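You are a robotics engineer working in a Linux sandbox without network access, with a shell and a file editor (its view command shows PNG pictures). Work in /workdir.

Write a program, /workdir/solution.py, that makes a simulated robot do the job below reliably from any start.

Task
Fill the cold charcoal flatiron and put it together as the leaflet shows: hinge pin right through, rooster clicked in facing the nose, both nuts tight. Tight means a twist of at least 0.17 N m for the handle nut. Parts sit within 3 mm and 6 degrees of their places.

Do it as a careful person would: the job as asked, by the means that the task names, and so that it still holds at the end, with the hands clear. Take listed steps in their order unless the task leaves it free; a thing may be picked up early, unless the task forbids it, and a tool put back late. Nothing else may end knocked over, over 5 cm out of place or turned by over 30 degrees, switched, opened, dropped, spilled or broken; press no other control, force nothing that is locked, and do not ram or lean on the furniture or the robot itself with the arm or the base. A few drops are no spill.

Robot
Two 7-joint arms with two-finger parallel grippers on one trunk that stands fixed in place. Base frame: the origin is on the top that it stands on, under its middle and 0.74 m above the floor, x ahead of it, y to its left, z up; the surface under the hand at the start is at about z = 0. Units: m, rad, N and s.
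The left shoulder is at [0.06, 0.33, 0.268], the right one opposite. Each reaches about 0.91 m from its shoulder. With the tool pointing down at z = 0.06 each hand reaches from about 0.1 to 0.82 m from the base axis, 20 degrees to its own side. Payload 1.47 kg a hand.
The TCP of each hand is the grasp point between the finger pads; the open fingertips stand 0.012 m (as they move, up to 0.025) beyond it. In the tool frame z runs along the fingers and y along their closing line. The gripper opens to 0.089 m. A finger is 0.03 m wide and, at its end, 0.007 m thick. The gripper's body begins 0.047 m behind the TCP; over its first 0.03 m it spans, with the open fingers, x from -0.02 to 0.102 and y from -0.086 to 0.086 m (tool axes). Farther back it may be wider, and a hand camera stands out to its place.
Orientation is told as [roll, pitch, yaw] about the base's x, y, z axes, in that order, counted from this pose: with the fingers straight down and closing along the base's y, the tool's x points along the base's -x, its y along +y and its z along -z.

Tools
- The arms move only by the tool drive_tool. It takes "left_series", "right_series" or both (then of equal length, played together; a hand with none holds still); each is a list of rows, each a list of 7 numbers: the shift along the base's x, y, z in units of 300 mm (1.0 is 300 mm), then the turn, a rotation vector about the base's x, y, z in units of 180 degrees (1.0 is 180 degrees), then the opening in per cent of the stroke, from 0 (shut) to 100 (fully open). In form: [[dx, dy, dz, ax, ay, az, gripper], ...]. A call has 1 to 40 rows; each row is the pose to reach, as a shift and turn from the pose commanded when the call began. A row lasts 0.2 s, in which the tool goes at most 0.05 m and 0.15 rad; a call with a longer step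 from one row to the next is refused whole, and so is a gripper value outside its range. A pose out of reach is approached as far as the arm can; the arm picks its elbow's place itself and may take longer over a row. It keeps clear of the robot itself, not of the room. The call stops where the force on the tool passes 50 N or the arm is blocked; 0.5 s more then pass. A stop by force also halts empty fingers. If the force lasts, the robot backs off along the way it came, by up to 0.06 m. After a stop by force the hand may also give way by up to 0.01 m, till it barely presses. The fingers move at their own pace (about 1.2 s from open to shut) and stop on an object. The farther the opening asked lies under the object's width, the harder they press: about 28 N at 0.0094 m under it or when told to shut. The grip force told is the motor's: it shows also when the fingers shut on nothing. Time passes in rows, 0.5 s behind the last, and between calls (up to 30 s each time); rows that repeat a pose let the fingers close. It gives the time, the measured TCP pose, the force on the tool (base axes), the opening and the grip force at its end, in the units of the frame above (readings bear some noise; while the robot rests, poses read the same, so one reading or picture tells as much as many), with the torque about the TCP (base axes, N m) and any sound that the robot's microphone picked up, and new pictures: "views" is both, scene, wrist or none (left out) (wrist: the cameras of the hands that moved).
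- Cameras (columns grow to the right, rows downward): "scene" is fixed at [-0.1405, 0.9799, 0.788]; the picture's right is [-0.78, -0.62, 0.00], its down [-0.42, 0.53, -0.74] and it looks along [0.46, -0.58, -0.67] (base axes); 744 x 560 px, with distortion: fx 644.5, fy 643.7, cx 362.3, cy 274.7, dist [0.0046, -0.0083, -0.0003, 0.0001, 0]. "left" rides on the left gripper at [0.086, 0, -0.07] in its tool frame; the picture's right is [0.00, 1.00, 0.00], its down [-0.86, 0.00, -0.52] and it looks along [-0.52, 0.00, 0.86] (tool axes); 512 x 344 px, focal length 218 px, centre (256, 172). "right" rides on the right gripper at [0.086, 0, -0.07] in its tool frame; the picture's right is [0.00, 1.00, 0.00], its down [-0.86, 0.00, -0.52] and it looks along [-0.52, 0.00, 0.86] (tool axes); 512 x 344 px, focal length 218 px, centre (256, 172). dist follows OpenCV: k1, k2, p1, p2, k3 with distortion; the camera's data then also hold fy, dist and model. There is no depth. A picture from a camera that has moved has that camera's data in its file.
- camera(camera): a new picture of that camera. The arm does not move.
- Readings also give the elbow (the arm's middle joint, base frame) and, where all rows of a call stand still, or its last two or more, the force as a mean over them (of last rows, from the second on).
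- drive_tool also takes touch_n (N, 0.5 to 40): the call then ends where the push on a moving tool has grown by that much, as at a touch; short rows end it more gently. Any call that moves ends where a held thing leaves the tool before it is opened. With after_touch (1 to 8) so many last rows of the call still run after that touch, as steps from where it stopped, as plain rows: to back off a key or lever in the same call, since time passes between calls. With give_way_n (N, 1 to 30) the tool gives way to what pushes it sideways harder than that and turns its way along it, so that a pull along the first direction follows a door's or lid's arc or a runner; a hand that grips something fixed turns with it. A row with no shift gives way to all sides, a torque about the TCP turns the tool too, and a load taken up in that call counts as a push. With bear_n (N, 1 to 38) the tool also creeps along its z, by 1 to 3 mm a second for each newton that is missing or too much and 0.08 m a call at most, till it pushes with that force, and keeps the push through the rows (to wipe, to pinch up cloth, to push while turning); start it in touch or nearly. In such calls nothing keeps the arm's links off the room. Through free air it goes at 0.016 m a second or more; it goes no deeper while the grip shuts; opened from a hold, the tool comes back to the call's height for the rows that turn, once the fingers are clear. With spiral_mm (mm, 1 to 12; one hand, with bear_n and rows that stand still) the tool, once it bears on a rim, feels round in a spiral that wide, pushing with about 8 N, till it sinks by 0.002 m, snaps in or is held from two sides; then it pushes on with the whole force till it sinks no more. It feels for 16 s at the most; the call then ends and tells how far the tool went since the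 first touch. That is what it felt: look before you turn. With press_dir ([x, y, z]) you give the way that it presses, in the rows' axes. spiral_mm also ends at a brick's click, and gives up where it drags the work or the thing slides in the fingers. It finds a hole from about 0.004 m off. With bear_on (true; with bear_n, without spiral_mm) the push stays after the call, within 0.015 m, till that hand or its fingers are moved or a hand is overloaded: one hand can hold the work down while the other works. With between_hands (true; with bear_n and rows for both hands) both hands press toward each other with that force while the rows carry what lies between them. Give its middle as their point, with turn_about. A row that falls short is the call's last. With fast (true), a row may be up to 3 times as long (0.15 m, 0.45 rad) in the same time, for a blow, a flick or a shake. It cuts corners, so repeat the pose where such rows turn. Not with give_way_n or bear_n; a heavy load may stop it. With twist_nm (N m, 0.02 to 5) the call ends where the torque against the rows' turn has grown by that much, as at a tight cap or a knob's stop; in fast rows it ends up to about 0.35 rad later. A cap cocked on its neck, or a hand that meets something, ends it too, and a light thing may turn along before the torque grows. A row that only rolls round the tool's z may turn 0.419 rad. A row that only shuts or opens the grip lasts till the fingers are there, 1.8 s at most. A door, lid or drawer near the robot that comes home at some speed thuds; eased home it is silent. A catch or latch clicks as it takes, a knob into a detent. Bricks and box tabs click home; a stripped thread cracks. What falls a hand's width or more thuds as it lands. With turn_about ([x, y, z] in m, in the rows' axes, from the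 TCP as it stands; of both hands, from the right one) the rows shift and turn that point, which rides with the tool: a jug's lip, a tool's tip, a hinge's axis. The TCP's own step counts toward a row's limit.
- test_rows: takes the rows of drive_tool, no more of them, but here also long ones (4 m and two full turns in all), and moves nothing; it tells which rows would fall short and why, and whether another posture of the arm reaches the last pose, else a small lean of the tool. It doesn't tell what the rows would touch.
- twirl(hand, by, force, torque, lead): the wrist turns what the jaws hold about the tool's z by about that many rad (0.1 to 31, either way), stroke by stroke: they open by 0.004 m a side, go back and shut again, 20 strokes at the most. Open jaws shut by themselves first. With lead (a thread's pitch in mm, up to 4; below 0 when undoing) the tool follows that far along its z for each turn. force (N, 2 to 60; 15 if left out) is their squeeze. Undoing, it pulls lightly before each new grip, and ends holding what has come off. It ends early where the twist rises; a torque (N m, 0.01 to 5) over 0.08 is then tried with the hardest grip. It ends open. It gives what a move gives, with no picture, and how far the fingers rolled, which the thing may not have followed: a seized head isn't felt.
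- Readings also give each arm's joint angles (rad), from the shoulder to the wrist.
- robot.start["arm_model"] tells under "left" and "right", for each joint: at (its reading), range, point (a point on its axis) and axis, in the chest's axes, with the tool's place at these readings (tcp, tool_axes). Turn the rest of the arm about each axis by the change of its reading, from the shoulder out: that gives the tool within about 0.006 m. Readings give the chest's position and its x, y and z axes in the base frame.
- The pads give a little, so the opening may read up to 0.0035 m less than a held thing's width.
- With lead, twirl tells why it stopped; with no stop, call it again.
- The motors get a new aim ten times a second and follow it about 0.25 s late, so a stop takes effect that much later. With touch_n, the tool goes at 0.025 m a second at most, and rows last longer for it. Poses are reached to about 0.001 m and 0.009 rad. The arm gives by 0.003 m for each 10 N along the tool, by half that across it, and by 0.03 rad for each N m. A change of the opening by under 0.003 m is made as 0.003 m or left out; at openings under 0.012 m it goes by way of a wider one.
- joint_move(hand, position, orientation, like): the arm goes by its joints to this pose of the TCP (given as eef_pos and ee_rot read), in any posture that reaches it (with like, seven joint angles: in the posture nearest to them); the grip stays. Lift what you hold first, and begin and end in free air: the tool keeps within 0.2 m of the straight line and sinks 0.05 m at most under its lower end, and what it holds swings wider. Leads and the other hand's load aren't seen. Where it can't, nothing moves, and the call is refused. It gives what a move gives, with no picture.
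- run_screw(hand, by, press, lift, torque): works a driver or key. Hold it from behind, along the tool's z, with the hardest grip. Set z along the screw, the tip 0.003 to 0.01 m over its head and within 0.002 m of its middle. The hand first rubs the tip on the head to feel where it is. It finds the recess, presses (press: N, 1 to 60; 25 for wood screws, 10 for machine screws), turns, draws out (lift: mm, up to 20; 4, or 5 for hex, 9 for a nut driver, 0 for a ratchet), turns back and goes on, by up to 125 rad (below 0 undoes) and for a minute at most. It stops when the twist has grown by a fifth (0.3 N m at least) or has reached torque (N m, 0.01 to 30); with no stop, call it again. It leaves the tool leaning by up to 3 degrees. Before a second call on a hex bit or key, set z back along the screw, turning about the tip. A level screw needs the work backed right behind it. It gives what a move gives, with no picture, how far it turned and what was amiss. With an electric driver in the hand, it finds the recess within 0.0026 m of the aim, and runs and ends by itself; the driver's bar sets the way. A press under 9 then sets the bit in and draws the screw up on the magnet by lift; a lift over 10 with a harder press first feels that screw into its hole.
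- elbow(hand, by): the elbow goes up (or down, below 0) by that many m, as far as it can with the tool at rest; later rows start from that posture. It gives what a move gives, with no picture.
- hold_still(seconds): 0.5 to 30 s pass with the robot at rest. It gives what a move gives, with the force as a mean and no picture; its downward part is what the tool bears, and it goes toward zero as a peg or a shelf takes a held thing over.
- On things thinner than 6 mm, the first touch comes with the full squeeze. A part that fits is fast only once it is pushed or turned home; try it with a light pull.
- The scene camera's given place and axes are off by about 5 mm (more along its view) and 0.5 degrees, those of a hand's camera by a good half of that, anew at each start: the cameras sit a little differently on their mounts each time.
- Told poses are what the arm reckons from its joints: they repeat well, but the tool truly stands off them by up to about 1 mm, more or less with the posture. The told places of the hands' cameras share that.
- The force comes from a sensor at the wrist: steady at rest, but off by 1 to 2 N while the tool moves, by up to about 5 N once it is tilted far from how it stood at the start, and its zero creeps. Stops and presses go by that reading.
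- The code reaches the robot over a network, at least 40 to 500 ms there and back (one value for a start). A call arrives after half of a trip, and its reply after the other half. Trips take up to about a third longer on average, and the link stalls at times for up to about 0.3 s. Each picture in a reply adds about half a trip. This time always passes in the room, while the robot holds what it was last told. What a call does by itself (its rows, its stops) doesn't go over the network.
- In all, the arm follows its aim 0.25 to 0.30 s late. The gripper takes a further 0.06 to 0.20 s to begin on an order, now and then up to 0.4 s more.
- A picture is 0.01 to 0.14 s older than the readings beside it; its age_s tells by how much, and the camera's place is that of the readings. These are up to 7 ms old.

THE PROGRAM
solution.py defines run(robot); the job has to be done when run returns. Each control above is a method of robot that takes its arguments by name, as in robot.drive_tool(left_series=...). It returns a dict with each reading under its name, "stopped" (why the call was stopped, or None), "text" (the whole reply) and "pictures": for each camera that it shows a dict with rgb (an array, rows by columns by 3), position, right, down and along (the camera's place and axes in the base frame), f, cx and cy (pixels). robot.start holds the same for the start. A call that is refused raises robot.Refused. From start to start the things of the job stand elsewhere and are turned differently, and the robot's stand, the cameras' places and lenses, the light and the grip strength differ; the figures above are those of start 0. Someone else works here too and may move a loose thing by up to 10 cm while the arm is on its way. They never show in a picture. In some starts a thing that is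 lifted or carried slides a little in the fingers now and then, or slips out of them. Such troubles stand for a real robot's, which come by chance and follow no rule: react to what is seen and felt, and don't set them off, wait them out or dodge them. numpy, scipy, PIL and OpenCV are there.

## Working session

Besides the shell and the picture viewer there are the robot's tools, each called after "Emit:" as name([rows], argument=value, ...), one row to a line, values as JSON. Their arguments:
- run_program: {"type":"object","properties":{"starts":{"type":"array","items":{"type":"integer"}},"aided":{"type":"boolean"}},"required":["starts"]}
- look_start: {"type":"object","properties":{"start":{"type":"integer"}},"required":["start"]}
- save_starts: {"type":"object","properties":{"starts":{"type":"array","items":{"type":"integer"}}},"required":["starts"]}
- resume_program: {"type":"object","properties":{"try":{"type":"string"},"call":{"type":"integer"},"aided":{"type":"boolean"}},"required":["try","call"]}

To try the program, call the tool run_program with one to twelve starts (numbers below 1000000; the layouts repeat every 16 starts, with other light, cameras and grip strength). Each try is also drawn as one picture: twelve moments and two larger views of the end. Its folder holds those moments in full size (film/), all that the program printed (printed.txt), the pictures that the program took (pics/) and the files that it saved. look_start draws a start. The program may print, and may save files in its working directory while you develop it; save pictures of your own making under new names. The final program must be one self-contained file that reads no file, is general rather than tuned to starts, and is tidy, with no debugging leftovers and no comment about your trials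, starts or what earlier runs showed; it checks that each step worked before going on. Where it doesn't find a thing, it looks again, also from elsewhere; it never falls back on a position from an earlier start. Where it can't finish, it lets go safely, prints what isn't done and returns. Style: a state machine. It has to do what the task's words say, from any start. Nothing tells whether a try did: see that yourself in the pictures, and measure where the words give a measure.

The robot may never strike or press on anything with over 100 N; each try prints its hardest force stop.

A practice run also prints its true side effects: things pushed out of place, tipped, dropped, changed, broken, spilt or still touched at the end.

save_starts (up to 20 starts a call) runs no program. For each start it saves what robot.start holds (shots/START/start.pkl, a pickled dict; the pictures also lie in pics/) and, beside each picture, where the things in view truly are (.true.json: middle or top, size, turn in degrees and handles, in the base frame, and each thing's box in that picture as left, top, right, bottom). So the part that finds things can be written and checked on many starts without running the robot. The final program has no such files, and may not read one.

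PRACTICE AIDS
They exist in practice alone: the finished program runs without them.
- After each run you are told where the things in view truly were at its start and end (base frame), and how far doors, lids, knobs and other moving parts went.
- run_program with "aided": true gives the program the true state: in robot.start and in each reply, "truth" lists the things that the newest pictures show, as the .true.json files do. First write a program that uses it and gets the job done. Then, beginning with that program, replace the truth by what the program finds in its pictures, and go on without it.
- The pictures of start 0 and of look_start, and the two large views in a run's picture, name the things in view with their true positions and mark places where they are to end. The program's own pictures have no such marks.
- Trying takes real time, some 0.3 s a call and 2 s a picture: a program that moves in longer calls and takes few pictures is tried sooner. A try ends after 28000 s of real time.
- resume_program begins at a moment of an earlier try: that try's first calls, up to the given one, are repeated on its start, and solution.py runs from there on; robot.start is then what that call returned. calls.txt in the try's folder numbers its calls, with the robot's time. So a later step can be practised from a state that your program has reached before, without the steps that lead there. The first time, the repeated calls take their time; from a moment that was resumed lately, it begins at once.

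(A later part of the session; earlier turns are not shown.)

```bash
cd /workdir && cat src/20_parts.py src/25_catalogue.py
```

```text
SOLE = ([-105.8, -88, -70, -45, -15, 20, 55, 84.3], [0.8, 14.7, 25.8, 36.8, 43.9, 46.9, 46.4, 42.9])
POSTS = (-39.8, 52.2)
NOSE_HOLE = -83.2
HINGE = (71, 95.7)
BOARD_TOP = 9 * MM
SOCKET = (-120, 75)
CRADLE = (155, 80)


def body_shape():
    s = Shape()
    s.prism(mirrored(*SOLE), 0, 62, rims=(0.2, 1), solid=False)
    xs = [-68, -45, -15, 20, 55, 79.4]
    outer = np.interp(xs, *SOLE)
    inner = outer - 5.1 * np.array([1.12, 1.06, 1.01, 1, 1, 1])
    s.opening(mirrored(xs, inner), 62)
    s.opening(circle(4, (NOSE_HOLE, 0)), 62)
    s.block(mirrored(*SOLE), 0, 12)
    s.block(mirrored(SOLE[0][:3], SOLE[1][:3]), 0, 62)
    s.block(oblong(79.4, 84.3, -42.9, 42.9), 0, 62)
    for side in (1, -1):
        for i in range(5):
            s.block([(xs[j], side * w[j]) for j in (i, i + 1) for w in (inner, outer)], 0, 62)
        faces = sorted((side * 12.9, side * 20.6))
        s.prism(oblong(85.4, 105.2, *faces), 46.6, 81)
        for y, facing in zip(faces, (-1, 1)):
            s.opening(circle(3.7, HINGE), y, 1, facing)
    return s.done()


def lid_shape():
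    s = Shape()
    s.prism(mirrored(*SOLE), 5, 11, rims=(0.5, 1))
    s.block(mirrored([-66, -15, 20, 78], [20, 37, 40, 36]), 0, 5)
    for x in POSTS:
        s.prism(circle(9, (x, 0)), 11, 23)
        s.prism(circle(5.5, (x, 0)), 23, 69)
        s.prism(circle(3, (x, 0)), 69, 103, rims=(0, 1))
    s.prism(np.array([(11, 74.4), (22.5, 74.4), (22.5, 104.5), (6.3, 104.5), (6.3, 85.3)]), -12, 12, 1)
    s.opening(circle(5.1, (NOSE_HOLE, 0)), 11)
    return s.done()


def grate_shape():
    s = Shape()
    s.prism(mirrored([-72, -50, -20, 15, 48, 72], [19.9, 30.1, 37, 39.9, 39.4, 36.6]), 6, 10, rims=(0.3, 1))
    s.block(mirrored([-58, 60], [18, 30]), 0, 6)
    for x in (-34.5, -0.5, 33.5, 67.5):
        s.prism(oblong(x - 2, x + 2, -28, 28), 10, 16, weight=0.2)
    s.prism(oblong(-2.5, 1.5, -12, 12), 16, 36, rims=(0, 1), weight=0.5)
    for x in (-50, -25, -11, 9, 23, 43, 57):
        s.opening(oblong(x - 1.7, x + 1.7, -21, 21), 10, weight=0.5)
    return s.done()


def briquette_shape():
    s = Shape()
    s.prism(circle(13.86, corners=6), -27, 27, 0)
    for side in (1, -1):
        s.opening(circle(3), side * 27, 0, side)
    return s.done()


def pin_shape():
    s = Shape(1.5)
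    s.prism(circle(7.7), -30, -17.3, 0)
    s.prism(circle(3), -17.3, 25, 0, rims=(0, 0))
    s.cone((3, 1.3), (25, 30), axis=0, rims=(0, 1))
    return s.done()


def rooster_shape():
    s = Shape(1.5)
    outline = np.array([
        (3.5, -3.6), (3.5, 3.7), (9.9, 3.6), (12.4, 8.8), (17.1, 15.5), (24.9, 19), (33.6, 17.9),
        (37.4, 12.9), (34.6, 8.1), (27.1, 5.9), (24.1, 1), (25.9, -3.7), (33, -4.7), (38.1, -4.1),
        (37.8, -6.7), (40.9, -8.9), (37.4, -10.7), (38.9, -13.7), (34.5, -13.8), (31.9, -18.2),
        (29.3, -13.3), (19.8, -14.7), (12.8, -10.5), (9.9, -3)])
    s.prism(outline[::-1], -3.5, 3.5, 1, solid=False)
    for piece in ([0, 1, 2, 23], [2, 3, 4, 9, 10, 21, 22, 23], [4, 5, 6, 7, 8, 9],
                  [10, 11, 12, 13, 15, 17, 20, 21], [18, 19, 20]):
        s.block(outline[piece], -3.5, 3.5, 1)
    s.prism(circle(9), 0, 3)
    s.prism(circle(3.7), -17, 0, rims=(0, 0))
    s.cone((1.5, 3.7), (-21, -17), rims=(1, 0))
    return s.done()


def shield_shape():
    s = Shape()
    s.prism(oblong(-61, 61, -23, 23), 0, 2, rims=(0, 0.5))
    for y in (-25, 23):
        s.prism(oblong(-61, 61, y, y + 2), 0, 11, rims=(0.5, 0.7))
    for x in (-46, 46):
        s.opening(circle(6.2, (x, 0)), 2, weight=2)
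    return s.done()


def handle_shape():
    s = Shape()
    s.prism(mirrored([-66, -64.4, -60.6, 60.6, 64.4, 66], [8.6, 12.4, 14, 14, 12.4, 8.6]), 1.5, 20.5)
    s.block(oblong(-62, 62, -11, 11), 0, 22)
    for x in (-46, 46):
        s.opening(circle(4.5, (x, 0)), 22, weight=2)
    return s.done()


def nut_shape():
    s = Shape(1.5)
    s.prism(circle(12.3), 0, 14)
    s.opening(circle(3.2), 14)
    return s.done()


def board_shape():
    s = Shape(5)
    s.prism(oblong(-375, 375, -140, 140), 0, 9, rims=(0, 1))
    s.prism(oblong(-12.5, 12.5, -12.5, 12.5) + SOCKET, 9, 33, weight=2)
    s.opening(oblong(-4.5, 4.5, -4.5, 4.5) + SOCKET, 33, weight=4)
    s.block(oblong(-4, 4, -29, -18) + CRADLE, 9, 18)
    s.block(oblong(-6.5, 6.5, -10, 20) + CRADLE, 9, 23)
    return s.done()


def leaflet_shape():
    s = Shape(8)
    sheet = [(-210, -97, 0), (210, -97, 0), (210, 38, 265), (-210, 38, 265)]
    s.loft((np.array(sheet) + (0, 4, -2)) * MM, np.array(sheet) * MM, rims=(0, 1))
    s.block([(0, 0), (38, 250), (97, 0)], -210, 210, 0)
    return s.done()


def fingertip(width):
    """How far the fingertips stand beyond the TCP at this opening."""
    return np.sqrt(0.055 ** 2 - (width / 2 - 0.009) ** 2) - 0.030


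@cache
def gripper_shape(millimetres):
    s = Shape(4)
    pad, tip = millimetres / 2, fingertip(millimetres * MM) / MM
    for side in (1, -1):
        def section(half_width, near, far, z):
            return ring(oblong(-half_width, half_width, *sorted((side * near, side * far))), z)
        s.loft(section(15, pad, pad + 7, tip - 37), section(15, pad, pad + 7, tip))
        s.loft(section(8, pad + 7, pad + 13, tip - 38), section(8, pad + 7, pad + 12.7, tip - 9))
        s.loft(section(15, pad + 4, pad + 38, tip - 62), section(15, pad + 2, pad + 18, tip - 39))
        s.loft(section(17, 15, 45 + pad / 2, -77), section(17, pad + 4, pad + 41, tip - 62))
    s.prism(oblong(-20, 20, -30, 30), -77, -47)
    s.prism(oblong(-38, 38, -52, 52), -150, -77)
    s.loft(ring(oblong(30, 60, -12, 12), -135), ring(oblong(70, 104, -18, 18), -90))
    s.prism(oblong(70, 104, -18, 18), -90, -62)
    return s.done()


# --------------------------------------------------------------------------
# The parts: how they look, how they lie and how they can be held
# --------------------------------------------------------------------------

DOWN = turn(EY, np.pi)
UPRIGHT = np.eye(4)


@dataclass(eq=False)
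class Grasp:
    """The tool's pose in a part's frame and the part's width there."""
    tool: np.ndarray
    width: float


def pinches(points, yaws, width, depth, leans=(0,), frame=UPRIGHT):
    """Grasps from above on points (mm) with the pads' lowest corner a depth under them."""
    grasps = []
    for point, yaw, lean in product(points, np.radians(yaws), np.radians(leans)):
        slope = abs(np.sin(lean))
        inset = min(15, depth / (2 * slope + 1e-9))
        beyond = (depth - inset * slope) / np.cos(lean) * MM - fingertip(width * MM)
        grasps.append(Grasp(pose(np.array(point) * MM) @ frame @ turn(EZ, yaw) @ DOWN @ turn(EY, lean)
                            @ shift(np.sign(lean) * (15 - inset) * MM, 0, beyond), width * MM))
    return grasps


def spins(axis, count, through=(0, 0, 0)):
    centre = pose(np.array(through) * MM)
    return [centre @ turn(axis, 2 * np.pi * i / count) @ inverse(centre) for i in range(count)]


@dataclass(eq=False)
class Part:
    name: str
    shape: Shape
    tint: str
    holds: list = field(default_factory=list)         # grasps with which it can be fitted
    spare_holds: list = field(default_factory=list)   # grasps that only serve to lay it out better
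    symmetries: list = field(default_factory=lambda: [UPRIGHT])
    rests: list = field(default_factory=lambda: [UPRIGHT])   # how it can lie, the usual way first


LEANS = (0, 20, -20, 40, -40)
BOARD = Part("board", board_shape(), "blue")
LEAFLET = Part("leaflet", leaflet_shape(), "pale")
BODY = Part("body", body_shape(), "iron")
GRATE = Part("grate", grate_shape(), "rust",
             pinches([(-0.5, 0, 27)], (90, -90), 4, 12),
             pinches([(-0.5, 0, 28)], (90, -90), 4, 15, LEANS))
BRIQUETTE = Part("briquette", briquette_shape(), "coal",
                 pinches([(0, 0, 8)], (90, -90), 54, 4),
                 pinches([(0, 0, 2)], (90, -90), 54, 11, LEANS)
                 + pinches([(0, 0, 0), (16, 0, 0)], (0, 180), 27.7, 9, LEANS),
                 [a @ b for a in spins(EX, 6) for b in spins(EZ, 2)])
LID = Part("lid", lid_shape(), "iron",
           pinches([(POSTS[1], 0, 55)], (180,), 11, 20),
           pinches([(x, 0, 55) for x in POSTS], (90, -90), 11, 16, LEANS))
PIN = Part("hinge pin", pin_shape(), "pale",
           pinches([(-34, 0, 0)], (0,), 15.4, 4, frame=turn(EX, 35 * DEG)),
           pinches([(-24, 0, 0)], (0, 180), 15.4, 5),
           spins(EX, 18))
ROOSTER = Part("rooster", rooster_shape(), "brass",
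               pinches([(0, 0, 22)], (0,), 7.9, 13),
               pinches([(0.4, 0, 30)], (90, -90), 36.5, 5, (35, -35), turn(EX, -98 * DEG)),
               rests=[turn(EX, 98 * DEG), turn(EX, -98 * DEG)])
SHIELD = Part("heat shield", shield_shape(), "pale",
              pinches([(0, 0, 7)], (0, 180), 50, 5),
              pinches([(x, 0, 8) for x in (0, 35)], (0, 180), 50, 6, LEANS),
              spins(EZ, 2))
HANDLE = Part("handle", handle_shape(), "red",
              pinches([(0, 0, 13)], (0, 180), 28, 9),
              pinches([(x, 0, 13) for x in (0, 30)], (0, 180), 28, 10, LEANS),
              spins(EZ, 2))
NUT = Part("nut", nut_shape(), "brass",
           pinches([(0, 0, 8)], range(0, 360, 30), 24.8, 5),
           pinches([(0, 0, 9)], (0,), 24.8, 6, LEANS),
           spins(EZ, 24))
```

```bash
cd /workdir && cat src/30_view.py src/35_find.py
```

```text
# --------------------------------------------------------------------------
# Pictures
# --------------------------------------------------------------------------

CAMERA_MOUNT = shift(0.086, 0, -0.07) @ turn(EY, -0.5435) @ turn(EZ, np.pi / 2)
TINTS = {   # mean and spread of log(red / green), log(green / blue) and log(brightness)
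    "blue": ((-0.14, -0.06, 0.15), (0.09, 0.14, 0.8)),
    "coal": ((0.0, 0.0, -0.65), (0.08, 0.12, 0.45)),
    "iron": ((0.0, 0.0, -0.2), (0.08, 0.12, 0.9)),
    "pale": ((0.0, 0.04, 0.4), (0.08, 0.15, 0.7)),
    "rust": ((0.33, 0.28, -0.5), (0.15, 0.17, 0.6)),
    "red": ((0.58, 0.13, -0.2), (0.27, 0.14, 0.8)),
    "brass": ((0.23, 0.92, -0.2), (0.17, 0.38, 1.0))}


def sample(image, uv):
    uv = np.atleast_3d(uv.T).T.astype(np.float32)
    return cv2.remap(image, uv[..., 0], uv[..., 1], cv2.INTER_LINEAR)


class View:
    """A hand camera's picture. Its place follows from the tool's pose and the arm's mount."""

    def __init__(self, picture, arm):
        self.rgb, self.focal = np.asarray(picture["rgb"]), picture["f"]
        self.centre = np.array([picture["cx"], picture["cy"]]) - 0.5
        self.arm, self.tool = arm, arm.tool
        self.fingers = gripper_shape(round(arm.width / MM)).solids[:9]

    @property
    def eye(self):
        return self.tool @ self.arm.mount

    def project(self, points):
        seen = apply(inverse(self.eye), points)
        return seen[..., :2] / np.maximum(seen[..., 2:], 1e-4) * self.focal + self.centre

    def cover(self, solids, T):
        """The pixels that solids at a pose take up."""
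        mask = np.zeros(self.rgb.shape[:2], np.uint8)
        for solid in solids:
            corners = np.clip(self.project(apply(T, solid)), -3000, 3000).round().astype(np.int32)
            cv2.fillConvexPoly(mask, cv2.convexHull(corners), 1)
        return mask

    @cached_property
    def clear(self):
        """One where the picture shows the room, zero on the fingers and at its border."""
        mask = 1 - self.cover(self.fingers, self.tool)
        return cv2.erode(mask, np.ones((7, 7), np.uint8), borderValue=0).astype(np.float32)

    @cached_property
    def contrast(self):
        """Brightness and two colour differences, evened out between light and shade."""
        mix = np.array([[0.33, 0.34, 0.33], [1.2, -1.2, 0], [0.5, 0.5, -1]], np.float32)
        return cv2.GaussianBlur(16 * np.sqrt(self.rgb + np.float32(6)) @ mix.T, (0, 0), 0.7)

    @cached_property
    def colours(self):
        """The measures of TINTS, with the grey fingers as the reference for white."""
        mix = np.array([[1, -1, 0], [0, 1, -1], [0.33, 0.34, 0.33]], np.float32)
        colours = np.log(cv2.GaussianBlur(self.rgb.astype(np.float32), (0, 0), 1) + 8) @ mix.T
        grey = np.median(colours[self.cover(self.fingers[0:8:4], self.tool) > 0], axis=0)
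        return colours - np.float32([grey[0], grey[1], np.median(colours[self.clear > 0, 2])])

    def likeness(self, tint, uv):
        mean, spread = np.float32(TINTS[tint])
        return np.exp(-0.5 * (((sample(self.colours, uv) - mean) / spread) ** 2).sum(-1))

    def sees(self, points, things):
        """Which points are in the picture and not behind one of the things."""
        seen = sample(self.clear, self.project(points))[0] > 0.9
        for thing in things:
            back = inverse(thing.pose)
            seen[seen] = ~thing.part.shape.hides(apply(back, self.eye[:3, 3]), apply(back, points[seen]))
        return seen


# --------------------------------------------------------------------------
# Fitting a shape's edges to pictures
# --------------------------------------------------------------------------

PROFILE_STEP = 0.5   # pixels
SCATTER = np.r_[np.zeros((1, 6)), np.random.default_rng(0).normal(size=(1500, 6))].astype(np.float32)


def firmness(slope):
    """From a picture's slope to how surely it marks an edge."""
    return slope ** 2 / (slope ** 2 + 9)


class Trace:
    """A thing's visible edge points in a view, and the picture's edges across each of them."""

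    def __init__(self, thing, view, others, reach):
        shape, eye = thing.part.shape, view.eye
        facing = shape.facing(apply(inverse(thing.pose), eye[:3, 3]))
        chosen = facing[view.sees(apply(thing.pose, shape.points[facing]), [thing, *others])]
        self.points = apply(thing.pose, shape.points[chosen])
        seen = apply(inverse(eye), self.points)
        slopes, scale = seen[:, :2] / seen[:, 2:], view.focal / seen[:, 2:]
        along = shape.tangents[chosen] @ thing.pose[:3, :3].T @ eye[:3, :3]
        along = (along[:, :2] - slopes * along[:, 2:]) * scale
        across = unit(along)[:, ::-1] * (1, -1)
        self.uv = slopes * view.focal + view.centre
        self.weights = shape.weights[chosen] * shape.spacing * np.linalg.norm(along, axis=1)
        self.rates = np.c_[across, -(across * slopes).sum(1)] * scale @ eye[:3, :3].T
        self.steps = np.arange(-reach, reach + 0.01, PROFILE_STEP)
        self.offsets = self.strengths = np.zeros((0, len(self.steps)))
        if len(chosen):
            self.measure(view, across)

    def measure(self, view, across):
        steps = np.arange(self.steps[0] - 1, self.steps[-1] + 1.01, PROFILE_STEP)
        line = self.uv[:, None] + across[:, None] * steps[:, None]
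        aside = across[:, None, ::-1] * (0.8, -0.8)
        one, other = sample(view.contrast, line + aside), sample(view.contrast, line - aside)
        slope = np.linalg.norm((one + other)[:, 2:] - (one + other)[:, :-2], axis=2) / 2
        askew = np.linalg.norm((one - other)[:, 2:-2], axis=2) / 1.6
        before, here, after = slope[:, :-2], slope[:, 1:-1], slope[:, 2:]
        peak = (here >= before) & (here > after) & (sample(view.clear, line[:, 2:-2]) > 0.5)
        self.strengths = peak * firmness(here) * np.exp(-(2 * askew / (here + 1e-6)) ** 2)
        bend = np.minimum(before - 2 * here + after, -1e-6)
        self.offsets = self.steps + peak * PROFILE_STEP * (before - after) / (2 * bend)

    def motion(self, frame):
        """Pixels across each edge for each unit of the thing's shift and turn in a frame."""
        return np.c_[self.rates @ frame[:3, :3], np.cross(self.points - frame[:3, 3], self.rates) @ frame[:3, :3]]

    def nearest(self, width):
        """For each point the offset of the likeliest edge, and how much that edge counts."""
        merit = self.strengths * np.exp(-0.5 * (self.offsets / width) ** 2)
        best = (np.arange(len(merit)), merit.argmax(1))
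        return self.offsets[best], merit[best] * self.weights

    def gains(self, frame, moves, width):
        """How much edge the thing would meet after each of the moves."""
        kernel = np.exp(-0.5 * ((self.steps[:, None] - self.steps) / width) ** 2).astype(np.float32)
        some = slice(None, None, 1 + len(self.points) // 250)
        table = np.sqrt(np.sqrt(self.strengths[some] ** 4 @ kernel ** 4)) * self.weights[some, None]
        table = np.pad(table, ((0, 0), (1, 1)))
        column = (self.motion(frame)[some].astype(np.float32) @ moves.T - self.steps[0]) / PROFILE_STEP + 1.5
        return np.take_along_axis(table, np.clip(column, 0, len(self.steps) + 1).astype(int), 1).sum(0) * some.step


def moved(T, frame, step):
    return frame @ nudge(UPRIGHT, step) @ inverse(frame) @ T


def leeway(shifts, turns):
    """Expected errors along and about three axes, from mm and degrees."""
    return np.r_[np.broadcast_to(shifts, 3) * MM, np.broadcast_to(turns, 3) * DEG]


def fit(thing, views, others, spread, frame=None):
    """The thing moved onto its edges in the views; spread is its leeway in the frame."""
    frame = pose(thing.middle) if frame is None else frame
    scale = max(view.focal / norm(thing.middle - view.eye[:3, 3]) for view in views)
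    pixels = scale * np.hypot(spread[:3].max(), 0.7 * thing.part.shape.radius * spread[3:].max())
    total = np.zeros(6)

    def traces(reach):
        trial = Thing(thing.part, moved(thing.pose, frame, total))
        return [Trace(trial, view, others, reach) for view in views]

    for share in (1, 0.4, 0.16):
        if pixels * share > 0.5:
            moves, found = SCATTER * np.float32(spread * share), traces(int(2.5 * pixels * share) + 3)
            gains = sum(trace.gains(frame, moves, max(0.8, 0.3 * pixels * share)) for trace in found)
            gains = gains / (sum(trace.weights.sum() for trace in found) + 1e-9)
            total = total + moves[np.argmax(gains - 0.004 * (((total + moves) / spread) ** 2).sum(1))]
    for width in (1.3, 1.0, 0.8, 0.8):
        normal, pull = np.diag(spread ** -2.0), -total / spread ** 2
        for trace in traces(3):
            motion, (offsets, weights) = trace.motion(frame), trace.nearest(width)
            normal += EDGE_WORTH * motion.T @ (motion * weights[:, None])
            pull += EDGE_WORTH * motion.T @ (weights * offsets)
        total = total + np.linalg.solve(normal, pull)
    return Thing(thing.part, moved(thing.pose, frame, total))


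EDGE_WORTH = 0.15   # weight of one pixel's length of edge, as an inverse variance


def evidence(thing, views, others):
    """From 0 to 1: how well the views show the thing's edges and colour at its pose."""
    met, length, tints = 0, 20, [0]
    inner = apply(thing.pose, thing.part.shape.inner)
    for view in views:
        trace = Trace(thing, view, others, 3)
        met, length = met + trace.nearest(1.0)[1].sum(), length + trace.weights.sum()
        tints.extend(view.likeness(thing.part.tint, view.project(inner))[0][view.sees(inner, others)])
    return met / length * min(1, 2 * np.mean(tints))


def calibrate(arm, views, things):
    """Adjust a camera's mount, and with it the places of things that stand flat."""
    spread = np.r_[leeway(3, 0.6), np.tile(leeway((10, 10, 0.03), (0.02, 0.02, 5)), len(things))]
    total = np.zeros(len(spread))
    starts = [thing.pose for thing in things]
    for width in (5, 5, 4, 3, 2.5, 2, 1.5, 1.2, 1, 1, 0.8, 0.8):
        normal, pull = np.diag(spread ** -2.0), -total / spread ** 2
        for view, (i, thing) in product(views, enumerate(things)):
            trace = Trace(thing, view, things[:i] + things[i + 1:], int(2 * width) + 1)
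            motion = np.zeros((len(trace.points), len(spread)))
            motion[:, :6], motion[:, 6 * i + 6:6 * i + 12] = -trace.motion(view.eye), trace.motion(thing.pose)
            offsets, weights = trace.nearest(width)
            normal += EDGE_WORTH * motion.T @ (motion * weights[:, None])
            pull += EDGE_WORTH * motion.T @ (weights * offsets)
        total = total + np.linalg.solve(normal, pull)
        arm.mount = CAMERA_MOUNT @ nudge(UPRIGHT, total[:6])
        for thing, start, step in zip(things, starts, total[6:].reshape(-1, 6)):
            thing.pose = start @ nudge(UPRIGHT, step)


# --------------------------------------------------------------------------
# Finding parts that lie about
# --------------------------------------------------------------------------

def ground(points, board, fittings=True):
    """The height of the bench, the board or the board's fittings under each point."""
    heights = np.zeros(points.shape[:-1])
    if board:
        local = apply(inverse(board.pose), points)[..., :2]
        for solid in board.part.shape.solids[:None if fittings else 1]:
            low, high = solid.min(0), solid.max(0)
            heights[((local > low[:2]) & (local < high[:2])).all(-1)] = high[2]
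    return heights


TILTS = np.array([np.eye(3)] + [rotation(np.array([np.cos(way), np.sin(way), 0]) * angle * DEG)
                                for angle in (1, 2, 3, 4, 6, 8, 10, 13, 16, 20, 24, 29, 35, 41, 47)
                                for way in np.arange(8) * np.pi / 4])


def settled(shape, T, board):
    """The pose T tilted and lowered till the shape rests as low as it can at that place."""
    centre = apply(T, shape.centre)
    points = (shape.skin - shape.centre) @ T[:3, :3].T
    axes = board.pose[:3, :3] if board else np.eye(3)
    tilts = axes @ TILTS @ axes.T if np.ptp(ground(centre + points, board)) else TILTS[:1]
    tilted = points @ tilts.transpose(0, 2, 1)
    heights = (ground(centre + tilted, board) - tilted[..., 2]).max(1)
    best = np.argmin(heights + 0.3 * MM * np.linspace(0, 1, len(tilts)))
    return pose((*centre[:2], heights[best]), tilts[best] @ T[:3, :3]) @ pose(-shape.centre)


def levelled(thing):
    """The thing's pose turned the least way into one in which it lies on level ground."""
    up = thing.pose[2, :3]
    ups = np.array([(rest @ same)[2, :3] for rest in thing.part.rests for same in thing.part.symmetries])
    nearest = ups[np.argmax(ups @ up)]
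    centre = pose(thing.part.shape.centre)
    correction = turn(unit(np.cross(nearest, up)), np.arccos(min(1, nearest @ up)))
    return thing.pose @ centre @ correction @ inverse(centre)


def fit_lying(thing, views, others, board, error=4):
    """Fit a thing that lies on the bench or the board, or across the board's edge."""
    shape = thing.part.shape
    yaw = min(12, 1.3 * error * MM / shape.radius / DEG)
    level, guesses = levelled(thing), []
    for dx, dy in [(0, 0)] + [d * np.array(way) for d in (3, 7) for way in ((1, 0), (-1, 0), (0, 1), (0, -1))]:
        guess = shift(-dx * MM, -dy * MM) @ settled(shape, shift(dx * MM, dy * MM) @ level, board)
        if all(apart(guess, T, 0.02) > 3 * MM for T in guesses):
            guesses.append(guess)
    results = []
    for guess in guesses:
        flat = norm(gap(guess, level)[3:]) < 0.5 * DEG
        rise, tilt = (0.3, 0.5) if flat else (1.5, 4)
        result = fit(Thing(thing.part, guess), views, others, leeway((error, error, rise), (tilt, tilt, yaw)))
        floating = (apply(result.pose, shape.skin)[:, 2] - ground(apply(result.pose, shape.skin), board)).min()
        results.append((evidence(result, views, others) + 0.01 * flat - min(0.04, 10 * abs(floating)), result))
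    return max(results, key=lambda result: result[0])


DIRECTIONS = 8


def plan_maps(views, points, tint):
    """Over a grid of points: edges by direction, then the likeness to a tint, as the views agree."""
    maps = np.zeros((DIRECTIONS + 1, *points.shape[:2]), np.float32)
    total = np.full(points.shape[:2], 0.3, np.float32)
    for view in views:
        uv, rays = view.project(points), (view.eye[:3, 3] - points).astype(np.float32)
        weight = cv2.erode(sample(view.clear, uv), None) * rays[..., 2] ** 4 / (rays ** 2).sum(-1) ** 3
        if weight.max() > 0.2:
            plan = sample(view.contrast, uv)
            dx, dy = cv2.Sobel(plan, -1, 0, 1, scale=1 / 8), cv2.Sobel(plan, -1, 1, 0, scale=1 / 8)
            cosine, sine = (dx * dx - dy * dy).sum(-1), 2 * (dx * dy).sum(-1)
            power = np.hypot(cosine, sine) + 1e-6
            sure = weight * power / (power + 12 + cv2.blur(power, (5, 5)))
            for i, angle in enumerate(np.float32(np.arange(DIRECTIONS) * 2 * np.pi / DIRECTIONS)):
                maps[i] += sure * np.maximum(0, (cosine * np.cos(angle) + sine * np.sin(angle)) / power) ** 2
            maps[-1] += weight * view.likeness(tint, uv)
            total += weight
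    maps = np.uint8(255 * maps / total)
    return [cv2.dilate(edges, np.ones((2, 2), np.uint8)) for edges in maps[:-1]] + [maps[-1]]


def proposals(part, rest, views, board, low, high):
    """Poses within a box of the bench at which the part may lie, the likeliest first."""
    shape = part.shape
    lying = shift(z=-lowest(shape, rest)) @ rest
    cell = np.clip(shape.radius / 28, 1.6 * MM, 6 * MM)
    eye = apply(inverse(lying), 10 * EZ)
    edge = shape.facing(eye)
    edge = edge[~shape.hides(eye, shape.points[edge])]
    tangents = shape.tangents[edge] @ lying[:3, :3].T
    shares = np.cumsum(shape.weights[edge] * np.hypot(*tangents.T[:2]))
    some = np.searchsorted(shares, (np.arange(70) + 0.5) / 70 * shares[-1])
    marks = apply(lying, np.r_[shape.points[edge[some]], shape.inner[:20]])
    normals = np.arctan2(tangents[some, 0], -tangents[some, 1])
    marks[70:, 2] = np.median(marks[:70, 2])
    layer = np.round((marks[:, 2] - marks[-1, 2]) / (4 * cell))

    margin = int(np.hypot(*marks.T[:2]).max() / cell) + 2
    size = np.ceil((np.subtract(high, low)) / cell).astype(int)
    cells = np.moveaxis(np.mgrid[-margin:size[0] + margin, -margin:size[1] + margin], 0, -1)
    grid = np.dstack([low + cells * cell, np.zeros(cells.shape[:2])])
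    grid[..., 2] = cv2.blur(ground(grid, board, fittings=False), (margin, margin))
    maps = {k: plan_maps(views, grid + EZ * marks[layer == k, 2].mean(), part.tint) for k in set(layer)}

    alike = sum(abs((rest @ same)[2, :3] - rest[2, :3]).max() < 1e-6 for same in part.symmetries)
    yaws = np.linspace(0, 2 * np.pi / alike, int(3.5 * margin / alike) + 1, endpoint=False)
    best, best_yaw = np.zeros(size, np.float32), np.zeros(size)
    for yaw in yaws:
        corners = np.round(apply(turn(EZ, yaw), marks)[:, :2] / cell).astype(int) + margin
        channels = [*(np.round((normals + yaw) / np.pi * DIRECTIONS).astype(int) % DIRECTIONS), *[DIRECTIONS] * 20]
        sums = np.zeros((2, *size), np.uint16)
        for (x, y), k, channel in zip(corners, layer, channels):
            sums[channel // DIRECTIONS] += maps[k][channel][x:x + size[0], y:y + size[1]]
        score = sums[0] * np.minimum(sums[1], np.float32(0.65 * 20 * 255))
        best_yaw[score > best] = yaw
        best = np.maximum(best, score)
    while best.any():
        x, y = np.unravel_index(best.argmax(), size)
        yield pose(grid[x + margin, y + margin]) @ turn(EZ, best_yaw[x, y]) @ lying
        cv2.circle(best, (int(y), int(x)), margin // 2, 0, -1)


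def best_views(thing, views, count=3):
    """The nearest views that show most of a thing."""
    inner = apply(thing.pose, thing.part.shape.inner)
    merits = [view.sees(inner, []).mean() / norm(view.eye[:3, 3] - thing.middle) ** 2 for view in views]
    return [views[i] for i in np.argsort(merits)[::-1][:count]]


def overlapping(thing, others):
    inner = apply(thing.pose, thing.part.shape.inner)
    return any((other.part.shape.distance(apply(inverse(other.pose), inner)) < 2 * MM).mean() > 0.3
               for other in others if other.part is not BOARD)


def search(part, views, others, board, low, high, rests, count=1):
    """The best sightings (evidence, thing) of a part within a box of the bench."""
    found = []
    for rest in rests:
        guesses = (Thing(part, T) for T in islice(proposals(part, rest, views, board, low, high), 60))
        for guess in islice((guess for guess in guesses if not overlapping(guess, others)), count + 2):
            found.append(fit_lying(guess, best_views(guess, views), others, board))
    distinct = []
    for score, thing in sorted(found, key=lambda sighting: -sighting[0]):
        if not overlapping(thing, [t for _, t in distinct]):
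            distinct.append((score, thing))
    return distinct
```

```bash
cd /workdir && cat src/40_kin.py src/45_world.py src/50_arm.py src/55_ways.py
```

```text
# --------------------------------------------------------------------------
# Arm kinematics
# --------------------------------------------------------------------------

def turns(axis, angles):
    """One rotation matrix about the axis for each angle."""
    K = np.cross(np.eye(3), axis)
    angles = np.asarray(angles)[:, None, None]
    return np.eye(3) + np.sin(angles) * K + (1 - np.cos(angles)) * (K @ K)


def times(matrices, vectors):
    return (matrices @ np.asarray(vectors)[..., None])[..., 0]


def angle_about(axis, start, end):
    return np.arctan2(np.cross(start, end) @ axis,
                      (start * end).sum(-1) - (start @ axis) * (end @ axis))


def two_angles(outer, inner, start, end, branch):
    """Turns about two crossed axes that bring start to end; NaN where there are none."""
    known = (end @ outer)[..., None] * outer + (start @ inner)[..., None] * inner
    rest = (end * end).sum(-1) - (known * known).sum(-1)
    side = branch * np.sqrt(np.where(rest >= 0, rest, np.nan))
    between = known + side[:, None] * np.cross(outer, inner)
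    return angle_about(outer, between, end), angle_about(inner, start, between)


class Kinematics:
    """Forward and closed-form inverse kinematics from the robot's own arm model."""

    def __init__(self, reading, hand):
        model = reading["arm_model"][hand]
        chest = pose(reading["chest position"], np.array(reading["chest axes"]).T)
        self.rest = np.array(model["at"])
        self.low, self.high = np.array(model["range"]).T
        self.pivots = apply(chest, model["point"])
        self.axes = unit(model["axis"] @ chest[:3, :3].T)
        self.tool = chest @ pose(model["tcp"], np.array(model["tool_axes"]).T)
        self.shoulder = self.pivots[0]

    def links(self, postures):
        """For each posture the motions of the seven links, then the tool's pose."""
        postures = np.atleast_2d(postures)
        frames = [np.tile(np.eye(4), (len(postures), 1, 1))]
        for axis, pivot, angles in zip(self.axes, self.pivots, (postures - self.rest).T):
            step = frames[0].copy()
            step[:, :3, :3] = turns(axis, angles)
            step[:, :3, 3] = pivot - step[:, :3, :3] @ pivot
            frames.append(frames[-1] @ step)
        return np.stack(frames[1:] + [frames[-1] @ self.tool], axis=1)

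    def postures(self, tool):
        """All postures that reach a pose, sampled along the last joint."""
        a, wrist = self.axes, self.pivots[4]
        last, wrist_branch, shoulder_branch = (g.ravel() for g in np.meshgrid(
            np.linspace(self.low[6], self.high[6], 141) - self.rest[6], (1, -1), (1, -1)))
        whole = tool @ inverse(self.tool)
        R6 = whole[:3, :3] @ turns(a[6], -last)
        reach = apply(whole, self.pivots[6]) + times(R6, wrist - self.pivots[6]) - self.shoulder
        upper, fore = self.shoulder - self.pivots[3], wrist - self.pivots[3]
        cosine = (upper @ upper + fore @ fore - (reach ** 2).sum(1)) / (2 * norm(upper) * norm(fore))
        folded = angle_about(a[3], fore, upper)
        q4 = folded - np.sign(folded) * np.arccos(np.where(abs(cosine) < 1, cosine, np.nan))
        seen = times(turns(a[3], -q4), upper) - fore
        q5, q6 = two_angles(a[4], a[5], times(R6.transpose(0, 2, 1), -reach), seen, wrist_branch)
        R3 = R6 @ (turns(a[3], q4) @ turns(a[4], q5) @ turns(a[5], q6)).transpose(0, 2, 1)
        q1, q2 = two_angles(a[0], a[1], a[2], times(R3, a[2]), shoulder_branch)
        remainder = (turns(a[0], q1) @ turns(a[1], q2)).transpose(0, 2, 1) @ R3
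        q3 = angle_about(a[2], a[1], times(remainder, a[1]))
        middle = (self.low + self.high) / 2
        q = middle + wrap(np.c_[q1, q2, q3, q4, q5, q6, last] + self.rest - middle)
        return q[((q > self.low + 0.02) & (q < self.high - 0.02)).all(1)]

    def balls(self, postures):
        """Points along the elbow, forearm and wrist, for each posture."""
        links = self.links(postures)
        elbow, wrist, flange = (times(links[:, i, :3, :3], self.pivots[i]) + links[:, i, :3, 3] for i in (3, 4, 6))
        forearm, tool_axis = times(links[:, 3, :3, :3], self.axes[4]), links[:, 7, :3, 2]
        bend = wrist + forearm * ((elbow - wrist) * forearm).sum(1, keepdims=True)
        return np.stack([elbow, *np.linspace(bend, wrist, 5), flange - 0.097 * tool_axis,
                         flange - 0.03 * tool_axis], axis=1)

    def strain(self, postures):
        """How awkward each posture is: elbow out, wrist twisted, joints near their ends."""
        margin = np.minimum(postures - self.low, self.high - postures)
        return (1.5 * postures[:, 2] ** 2 + 0.4 * postures[:, 4] ** 2
                + 4 * (np.maximum(0, 1 - margin / 0.25) ** 2).sum(1))


# --------------------------------------------------------------------------
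# What stands where
# --------------------------------------------------------------------------

class Trouble(Exception):
    """A step went wrong; the state machine decides what follows."""


@dataclass(eq=False)
class Thing:
    part: Part
    pose: np.ndarray

    @property
    def middle(self):
        return apply(self.pose, self.part.shape.middle)


def separation(shape, T, things, far=0.03):
    """The least distance between a shape at T and the things, up to far."""
    least = far
    for thing in things:
        other, relative = thing.part.shape, inverse(thing.pose) @ T
        for a, b, into_b in ((shape, other, relative), (other, shape, inverse(relative))):
            if b.distance(apply(into_b, a.middle[None]))[0] > a.radius + least:
                break
            points = apply(into_b, a.skin)
            points = points[((points > b.low - least) & (points < b.high + least)).all(1)]
            if len(points):
                least = min(least, b.distance(points).min())
    return least


def lowest(shape, T):
    return (shape.corners @ T[2, :3]).min() + T[2, 3]


# --------------------------------------------------------------------------
# One arm
# --------------------------------------------------------------------------

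class Arm:
    """The calls that move one arm, and what they read back."""

    def __init__(self, robot, hand):
        self.robot, self.hand = robot, hand
        self.kinematics = Kinematics(robot.start, hand)
        self.mount = CAMERA_MOUNT
        self.note(robot.start)
        self.aim, self.opening = self.tool, self.width

    def note(self, reply):
        def value(name):
            return np.array(reply[f"{self.hand}_{name}"], float)
        self.reply = reply
        self.tool = pose(value("eef_pos"), Rotation.from_euler("xyz", value("ee_rot")).as_matrix()) @ DOWN
        self.posture, self.width = value("joint angles"), float(value("grip_width"))
        self.force, self.torque = value("force"), value("ft_torque")

    def series(self, poses):
        """Rows that lead through the poses, counted from the pose last commanded."""
        scale = np.repeat([0.3, np.pi], 3)
        percent = float(np.clip(100 * self.opening / FULL_OPENING, 0, 100))
        return {f"{self.hand}_series": [(gap(self.aim, T) / scale).tolist() + [percent] for T in poses]}

    def can_follow(self, poses):
        some = [poses[i] for i in np.unique(np.linspace(0, len(poses) - 1, 30).astype(int))]
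        try:
            return "short" not in self.robot.test_rows(**self.series(some))["text"]
        except self.robot.Refused:
            return False

    def follow(self, poses, **options):
        """Go through the poses, a row each; tells whether the way was free."""
        for first in range(0, len(poses), 40):
            rows, start = poses[first:first + 40], self.aim
            self.note(self.robot.drive_tool(**self.series(rows), **options))
            self.aim = rows[-1]
            if self.reply["stopped"]:
                self.aim = nearest_on([start] + rows, self.tool)
                return False
        return True

    def line(self, goal, speed=0.1, **options):
        return self.follow(between(self.aim, goal, speed), **options)

    def grip(self, opening):
        self.opening = opening
        self.follow([self.aim])

    def swing(self, posture, goal):
        """Go by the joints to a pose, in the given posture."""
        angles = Rotation.from_matrix((goal @ DOWN)[:3, :3]).as_euler("xyz")
        self.note(self.robot.joint_move(hand=self.hand, position=goal[:3, 3].tolist(),
                                        orientation=angles.tolist(), like=posture.tolist()))
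        self.aim = self.tool if self.reply["stopped"] else goal
        return not self.reply["stopped"]


def between(start, goal, speed):
    """Poses a row apart on the straight way to the goal."""
    step = gap(start, goal)
    stride = speed * 0.2
    count = int(max(norm(step[:3]) / stride, norm(step[3:]) / min(0.14, 8 * stride))) + 1
    return [nudge(start, step * (i + 1) / count) for i in range(count)]


def nearest_on(poses, tool):
    """Where on a way the tool has stopped; the tool's own pose if that is off the way."""
    fine = [T for a, b in zip(poses, poses[1:]) for T in (nudge(a, gap(a, b) * i / 10) for i in range(11))]
    nearest = min(fine, key=lambda T: apart(T, tool))
    return nearest if apart(nearest, tool) < 3 * MM else tool


def apart(A, B, lever=0.05):
    """How far two poses differ, with turns counted at the end of a lever."""
    step = gap(A, B)
    return norm(step[:3]) + lever * norm(step[3:])


# --------------------------------------------------------------------------
# Postures and ways that keep clear of everything
# --------------------------------------------------------------------------

class Ways:
    """Moves the arms among the known things."""

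    def __init__(self, robot):
        self.robot = robot
        self.arms = [Arm(robot, hand) for hand in HANDS]
        self.things, self.board = [], None
        self.stands = {arm: self.stand(arm) for arm in self.arms}

    def other(self, arm):
        return self.arms[arm is self.arms[0]]

    def stand(self, arm):
        """The robot's columns, with the berth that the controller makes this arm give them."""
        s = Shape(10)
        s.prism(circle(68, arm.kinematics.shoulder[:2] / MM, 16), 0, 330)
        s.prism(circle(132, self.other(arm).kinematics.shoulder[:2] / MM, 16), 0, 380)
        s.prism(circle(50, corners=12), 0, 330)
        return Thing(Part("robot", s.done(), "pale"), UPRIGHT)

    def obstacles(self, without=()):
        return [thing for thing in self.things if thing not in without]

    def room(self, arm, tool, opening, without=()):
        """The free space round the gripper."""
        shape = gripper_shape(round(opening / MM))
        berth = separation(shape, tool, [self.stands[arm]])
        return min(separation(shape, tool, self.obstacles(without)), lowest(shape, tool),
                   berth + 15 * MM if berth > 4 * MM else -MM)

    def arm_room(self, arm, postures):
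        """The free space round the elbow, forearm and wrist in each posture."""
        balls = arm.kinematics.balls(postures)
        points = balls.reshape(-1, 3)
        free = points[:, 2].copy()
        for thing in self.things + [self.stands[arm]]:
            if thing.part.shape.high[2] > 0.06:
                free = np.minimum(free, thing.part.shape.distance(apply(inverse(thing.pose), points)))
        if self.board:
            along, across = apply(inverse(self.board.pose), points).T[:2]
            free = np.minimum.reduce([free, BENCH[0] - abs(along), BENCH[1] - across])
        return free.reshape(balls.shape[:2]).min(1) - ARM_RADIUS

    def posture(self, arm, tool, near=None):
        """The easiest clear posture for a pose and its cost, or None and infinity."""
        postures = arm.kinematics.postures(tool)
        costs = arm.kinematics.strain(postures)
        if near is not None:
            costs = 0.3 * costs + ((postures - near) ** 2).sum(1)
        best = np.argsort(costs)[:12]
        if len(best):
            best = best[self.arm_room(arm, postures[best]) > 5 * MM]
        return (postures[best[0]], costs[best[0]]) if len(best) else (None, np.inf)

    def route(self, arm, goal, posture, load=None):
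        """Stations (posture, pose) of the lowest clear way up, across and down to the goal."""
        start = (arm.posture, arm.aim)
        in_hand = load and inverse(arm.tool) @ load.pose

        def free(postures):
            rooms = self.arm_room(arm, postures) + 10 * MM
            for i, tool in enumerate(arm.kinematics.links(postures)[:, 7]):
                rooms[i] = min(rooms[i], self.room(arm, tool, arm.width, [load]))
                if load:
                    shape, T = load.part.shape, tool @ in_hand
                    rooms[i] = min(rooms[i], separation(shape, T, self.obstacles([load])), lowest(shape, T))
            return rooms

        def raised(station, height):
            if station[1][2, 3] > height - 10 * MM:
                return station
            T = shift(z=height - station[1][2, 3]) @ station[1]
            return self.posture(arm, T, station[0])[0], T

        needed = min(18 * MM, free(np.array([arm.posture, posture])).min() - 2 * MM)
        for height in (0, 0.1, 0.14, 0.18, 0.22, 0.26, 0.31, 0.37):
            up, over = raised(start, height), raised((posture, goal), height)
            if up[0] is not None and over[0] is not None:
                if free(np.linspace(up[0], over[0], 4 + int(abs(over[0] - up[0]).max() * 10))).min() >= needed:
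                    return [start, up, over, (posture, goal)]
        raise Trouble("no clear way for the arm")

    def make_room(self, arm, postures):
        """Send the other arm aside if these postures come near it."""
        other = self.other(arm)
        theirs = np.r_[other.kinematics.balls(other.posture)[0], [other.tool[:3, 3], other.kinematics.shoulder]]
        mine = np.r_[arm.kinematics.balls(postures).reshape(-1, 3), arm.kinematics.links(postures)[:, 7, :3, 3]]
        if cKDTree(theirs).query(mine)[0].min() < 0.30:
            self.park(other)

    def park(self, arm):
        """Turn an arm outward, as far as the bench allows."""
        shoulder = arm.kinematics.shoulder
        for angle in np.radians([75, 55, 35, 15, 0]) * np.sign(shoulder[1]):
            goal = pose(shoulder * (1, 1, 0)) @ turn(EZ, angle) @ shift(0.34, 0, 0.28) @ turn(EZ, np.pi) @ DOWN
            posture, _ = self.posture(arm, goal)
            wide = self.board and posture is not None and abs(apply(inverse(self.board.pose), goal[:3, 3])[0]) < BENCH[0] - 0.15
            if wide or angle == 0:
                break
        if apart(arm.tool, goal) > 20 * MM:
            self.drive(arm, self.route(arm, goal, posture))

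    def travel(self, arm, goal, near=None, load=None):
        """Bring the tool to a pose in free air."""
        posture, _ = self.posture(arm, goal, near)
        if posture is None:
            raise Trouble("a pose is out of reach")
        stations = self.route(arm, goal, posture, load)
        self.make_room(arm, np.linspace(stations[1][0], stations[2][0], 8))
        self.drive(arm, stations, load)

    def drive(self, arm, stations, load=None):
        """An empty hand crosses by its joints, a loaded one more gently by rows."""
        (_, start), (first, up), (last, over), (_, goal) = stations
        if apart(start, up) > MM and not arm.line(up, 0.15):
            raise Trouble("the arm was stopped on its way up")
        count = 3 + int(abs(last - first).max() * 12)
        shares = (1 - np.cos(np.linspace(0, np.pi, count + 1))) / 2
        marks = [up, *arm.kinematics.links(first + shares[1:-1, None] * (last - first))[:, 7], over]
        rows = [T for a, b in zip(marks, marks[1:]) for T in between(a, b, 0.15)]
        if load and arm.can_follow(rows + between(over, goal, 0.15)):
            arrived = arm.follow(rows)
        else:
            try:
                arrived = arm.swing(last, over)
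            except self.robot.Refused as refusal:
                raise Trouble(f"the arm cannot get there ({refusal})") from None
        if not arrived or apart(over, goal) > MM and not arm.line(goal, 0.12):
            raise Trouble("the arm was stopped on its way")
        if apart(arm.tool, goal) > 6 * MM:
            arm.aim = arm.tool
            raise Trouble("the arm fell short")

    def hover(self, arm, target, height, yaws):
        """Hold the camera at a height over the target, with the handiest of the yaws."""
        options = []
        for yaw, lean in product(yaws, np.radians([0, 15, 30])):
            goal = (pose(target) @ turn(EZ, yaw) @ turn(EY, -lean)
                    @ shift(0.086 - 0.36 * height, 0, height - 0.07) @ DOWN)
            posture, cost = self.posture(arm, goal)
            if cost < AWKWARD and self.room(arm, goal, arm.width) > 15 * MM:
                options.append((cost + 3 * lean + 0.1 * abs(posture - arm.posture).max(), goal))
        for _, goal in sorted(options, key=lambda option: option[0])[:3]:
            try:
                self.travel(arm, goal)
                return True
            except Trouble as trouble:
                print(f"looking from elsewhere: {trouble}")
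        return False
```

```bash
cd /workdir && cat dev/lib.py dev/t_find.py dev/collect.py dev/mont.py
```

```text
import glob,sys,pickle,time,os
sys.path.insert(0,'/workdir/dev')
for _f in sorted(glob.glob('/workdir/src/*.py')): exec(compile(open(_f).read(),_f,'exec'))
np.set_printoptions(precision=2,suppress=True,linewidth=170)
def save(rows,f='/tmp/a.png'):
    R=[]
    for r in rows:
        h=max(i.shape[0] for i in r); R.append(np.hstack([np.pad(i,((0,h-i.shape[0]),(0,2),(0,0))) for i in r]))
    w=max(i.shape[1] for i in R); cv2.imwrite(f,np.vstack([np.pad(i,((0,2),(0,w-i.shape[1]),(0,0))) for i in R])[...,::-1])
def grid(L,c): save([L[i:i+c] for i in range(0,len(L),c)])
KIND={'fire grate':GRATE,'charcoal briquette':BRIQUETTE,'flatiron lid':LID,'hinge pin':PIN,'heat shield':SHIELD,'wooden handle':HANDLE,'rooster latch':ROOSTER,'handle nut':NUT,'flatiron body':BODY,'charcoal flatiron work board':BOARD,'charcoal flatiron leaflet':LEAFLET}
def loadrun(d):
    V=[dict(pickle.load(open(f,'rb')),tag=f[:-4].split('_')[-1]) for f in sorted(glob.glob(d+'/v_*.pkl'))]; T={}
    for v in V:
        for t in v['truth']:
            if t['name'] in KIND and not any(u['name']==t['name'] and norm(np.subtract(u['centre'],t['centre']))<.01 for u in T.values()): T[len(T)]=t
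    return V,list(T.values())
SETS=[d for d in sorted(glob.glob('/workdir/runs/02[02]_*')) if glob.glob(d+'/v_*')]
class FA:
    def __init__(s): s.mount=CAMERA_MOUNT
def mkviews(V):
    A={h:FA() for h in HANDS}; out=[]
    for v in V:
        a=A[v['hand']]; a.tool=v['tool']; a.width=v['width']; w=View(v['pic'],a); w.tag=v['tag']; w.hand=v['hand']; out.append(w)
    return A,out
def overlay(view,things,others=(),box=None,s=2,size=110):
    if box is None:
        c=view.project(things[0].middle); c=np.clip(c,size//2,(512-size//2,344-size//2)).astype(int); box=(*(c-size//2),*(c+size//2))
    im=cv2.resize((255*(view.rgb/255)**.75).astype('uint8')[box[1]:box[3],box[0]:box[2]],None,fx=s,fy=s,interpolation=cv2.INTER_CUBIC)
    for t in things:
        q=np.round((Trace(t,view,[o for o in [*things,*others] if o is not t],2).uv-box[:2]+.5)*s-.5).astype(int); q=q[(q>=0).all(1)&(q<im.shape[1::-1]).all(1)]; im[q[:,1],q[:,0]]=(0,255,0)
    return im
def err(th,T):
    t=min((t for t in T if KIND.get(t['name']) is th.part),key=lambda t:norm(t['centre']-th.middle))
    y=heading(th.pose)/DEG-t['yaw']+(90 if th.part in(BRIQUETTE,) else -90 if th.part is PIN else 0); m=180 if th.part in(BRIQUETTE,HANDLE,SHIELD) else 360
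    return (th.middle-t['centre'])*1000, 0 if th.part is NUT else (y+m/2)%m-m/2, np.degrees(np.arccos(min(1,th.pose[2,2])))-(t['tilt']-90*(th.part is PIN)), t['tilt']
def fmt(th,T): e=err(th,T); return f"{e[0].round(1)} y{e[1]:.1f} t{e[2]:.0f}/{e[3]}"
exec(open('/workdir/dev/lib.py').read())
def one(d):
    out=[d[-11:]]; V,T=loadrun(d); A,W=mkviews(V); S=[w for w in W if w.tag in('start','survey')]; t0=time.time()
    known=[]; board=None
    for part,n in((BOARD,1),(BODY,1),(LID,1),(GRATE,1),(SHIELD,1),(HANDLE,1),(ROOSTER,1),(NUT,2),(BRIQUETTE,3)):
        lo,hi=((.1,-.3),(.6,.6)) if not board else ((0.02,board.pose[1,3]-.47),(board.pose[0,3]+.33,board.pose[1,3]+.52))
        t=time.time(); r=search(part,S,known,board,lo,hi,part.rests[:1],n)
        bad=any(norm(err(th,T)[0])>3.5 or abs(err(th,T)[1])>5 or abs(err(th,T)[2])>8 for s,th in r[:n])
        out.append(f"{part.name} {time.time()-t:.0f}s "+' '.join(f'{s:.2f}' for s,th in r[:n+1])+(' !! '+' '.join(fmt(th,T) for s,th in r[:n]) if bad else '')+' |')
        known+=[th for s,th in r[:n]]; board=known[0]
        if part is BODY:
            for h in HANDS[::-1]: calibrate(A[h],[w for w in W if w.hand==h and w.tag in('cal','survey','start')],known); out.append(f"\n  {h} {gap(UPRIGHT,inverse(CAMERA_MOUNT)@A[h].mount)*1000} {evidence(known[1],[w for w in W if w.hand==h and w.tag=='cal'],[]):.2f} {fmt(known[1],T)}")
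            out.append('\n  ')
    pickle.dump(({h:A[h].mount for h in A},[(k.part.name,k.pose) for k in known]),open(d+'/known.pkl','wb'))
    return ' '.join(out)
if __name__=='__main__':
    import multiprocessing as mp; cv2.setNumThreads(1)
    for o in mp.Pool(2).imap(one,[SETS[int(i)] for i in sys.argv[1:]] or SETS): print(o,flush=True)


import pickle,time
def run(robot):
    W=Ways(robot); L,R=W.arms; truth={}; n=[0]
    def snap(arm,tag):
        r=robot.camera(camera=arm.hand); p=r['pictures'][arm.hand]; n[0]+=1
        pickle.dump(dict(pic=p,tool=arm.tool,aim=arm.aim,width=arm.width,hand=arm.hand,truth=r['truth'],q=arm.posture),open(f'v_{n[0]:03d}_{tag}.pkl','wb'))
        add(r['truth'])
    def add(T):
        for t in T:
            k=t['name']
            if any(w in k for w in('briq','nut')): k+=str(np.round(t['centre'][:2],2))
            truth[k]=t
    add(robot.start['truth'])
    if 'charcoal flatiron work board' not in truth: truth['charcoal flatiron work board']=dict(centre=np.array(truth['hinge pin']['centre'])+(-.08,.155,0),yaw=-90)
    truth.setdefault('flatiron body',dict(centre=np.array(truth['charcoal flatiron work board']['centre'])+(-.05,0,0),yaw=-90))
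    def P(k,z): t=truth[k]; return pose((*t['centre'][:2],z))@turn(EZ,t['yaw']*DEG)
    W.board=Thing(BOARD,P('charcoal flatiron work board',0)); body=Thing(BODY,P('flatiron body',.009))
    W.things=[W.board,body,Thing(LEAFLET,P('charcoal flatiron leaflet',0))]
    if 'flatiron lid' in truth: W.things.append(Thing(LID,P('flatiron lid',.009)))
    ALL=np.arange(12)*np.pi/6
    def pick(p): return sorted(W.arms,key=lambda a:abs(norm(p[:2]-a.kinematics.shoulder[:2])-.3))
    for a in W.arms: snap(a,'start')
    for al in(-.36,-.12,.12,.36):
        for ac in(-.15,.12):
            p=apply(W.board.pose,(al,ac,0))
            for a in pick(p):
                t=time.time()
                if W.hover(a,p,.33,[0,np.pi]) or W.hover(a,p,.36,ALL): snap(a,'survey'); break
            else: print('no view',al,ac)
    for a in W.arms:
        for i in range(6):
            if W.hover(a,body.middle+(.04,0,0),.17 if i%2 else .22,[i*np.pi/3,i*np.pi/3+.3]): snap(a,'cal')
            else: print('no cal',a.hand,i)
    for k,t in sorted(truth.items(),key=lambda kt:kt[1]['centre'][1]):
        tag=[w for w in('grate','briq','lid','pin','shield','wooden','rooster','nut') if w in k.split('[')[0].replace('briquette','briq').split()]
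        if not tag: continue
        p=np.array(t['centre']); a=pick(p)[0]
        if any(W.hover(a,p,h,ALL) for h in(.16,.2,.25,.3)):
            snap(a,tag[0]); y=heading(a.tool@DOWN)
            if any(W.hover(a,p,h,y+np.radians([90,-90,60,-60,120,-120])) for h in(.16,.2,.25,.3)): snap(a,tag[0])
            else: print('no 2nd',k)
        else: print('no close',k)
#!/usr/bin/env python3
"""mont.py [-c cols] [-s scale] [-r] [-b l,t,r,b] [-g gamma] files -> /tmp/a.png"""
import sys,argparse,os,numpy as np
from PIL import Image,ImageDraw
p=argparse.ArgumentParser();p.add_argument('-c',type=int,default=3);p.add_argument('-s',type=float,default=1);p.add_argument('-r',action='store_true');p.add_argument('-b');p.add_argument('-g',type=float,default=1);p.add_argument('-o',default='/tmp/a.png');p.add_argument('f',nargs='+')
a=p.parse_args();ims=[]
for f in a.f:
    im=Image.open(f).convert('RGB')
    if a.b: im=im.crop(tuple(map(int,a.b.split(','))))
    if a.r: im=im.rotate(180)
    if a.g!=1: im=Image.fromarray((255*(np.array(im)/255)**a.g).astype('uint8'))
    im=im.resize((int(im.width*a.s),int(im.height*a.s)),Image.BICUBIC)
    ImageDraw.Draw(im).text((3,3),os.path.basename(f),fill=(255,255,0));ims.append(im)
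w=max(i.width for i in ims);h=max(i.height for i in ims);c=min(a.c,len(ims))
W=Image.new('RGB',(w*c,h*((len(ims)+c-1)//c)))
for i,im in enumerate(ims):W.paste(im,((i%c)*w,(i//c)*h))
W.save(a.o)
```

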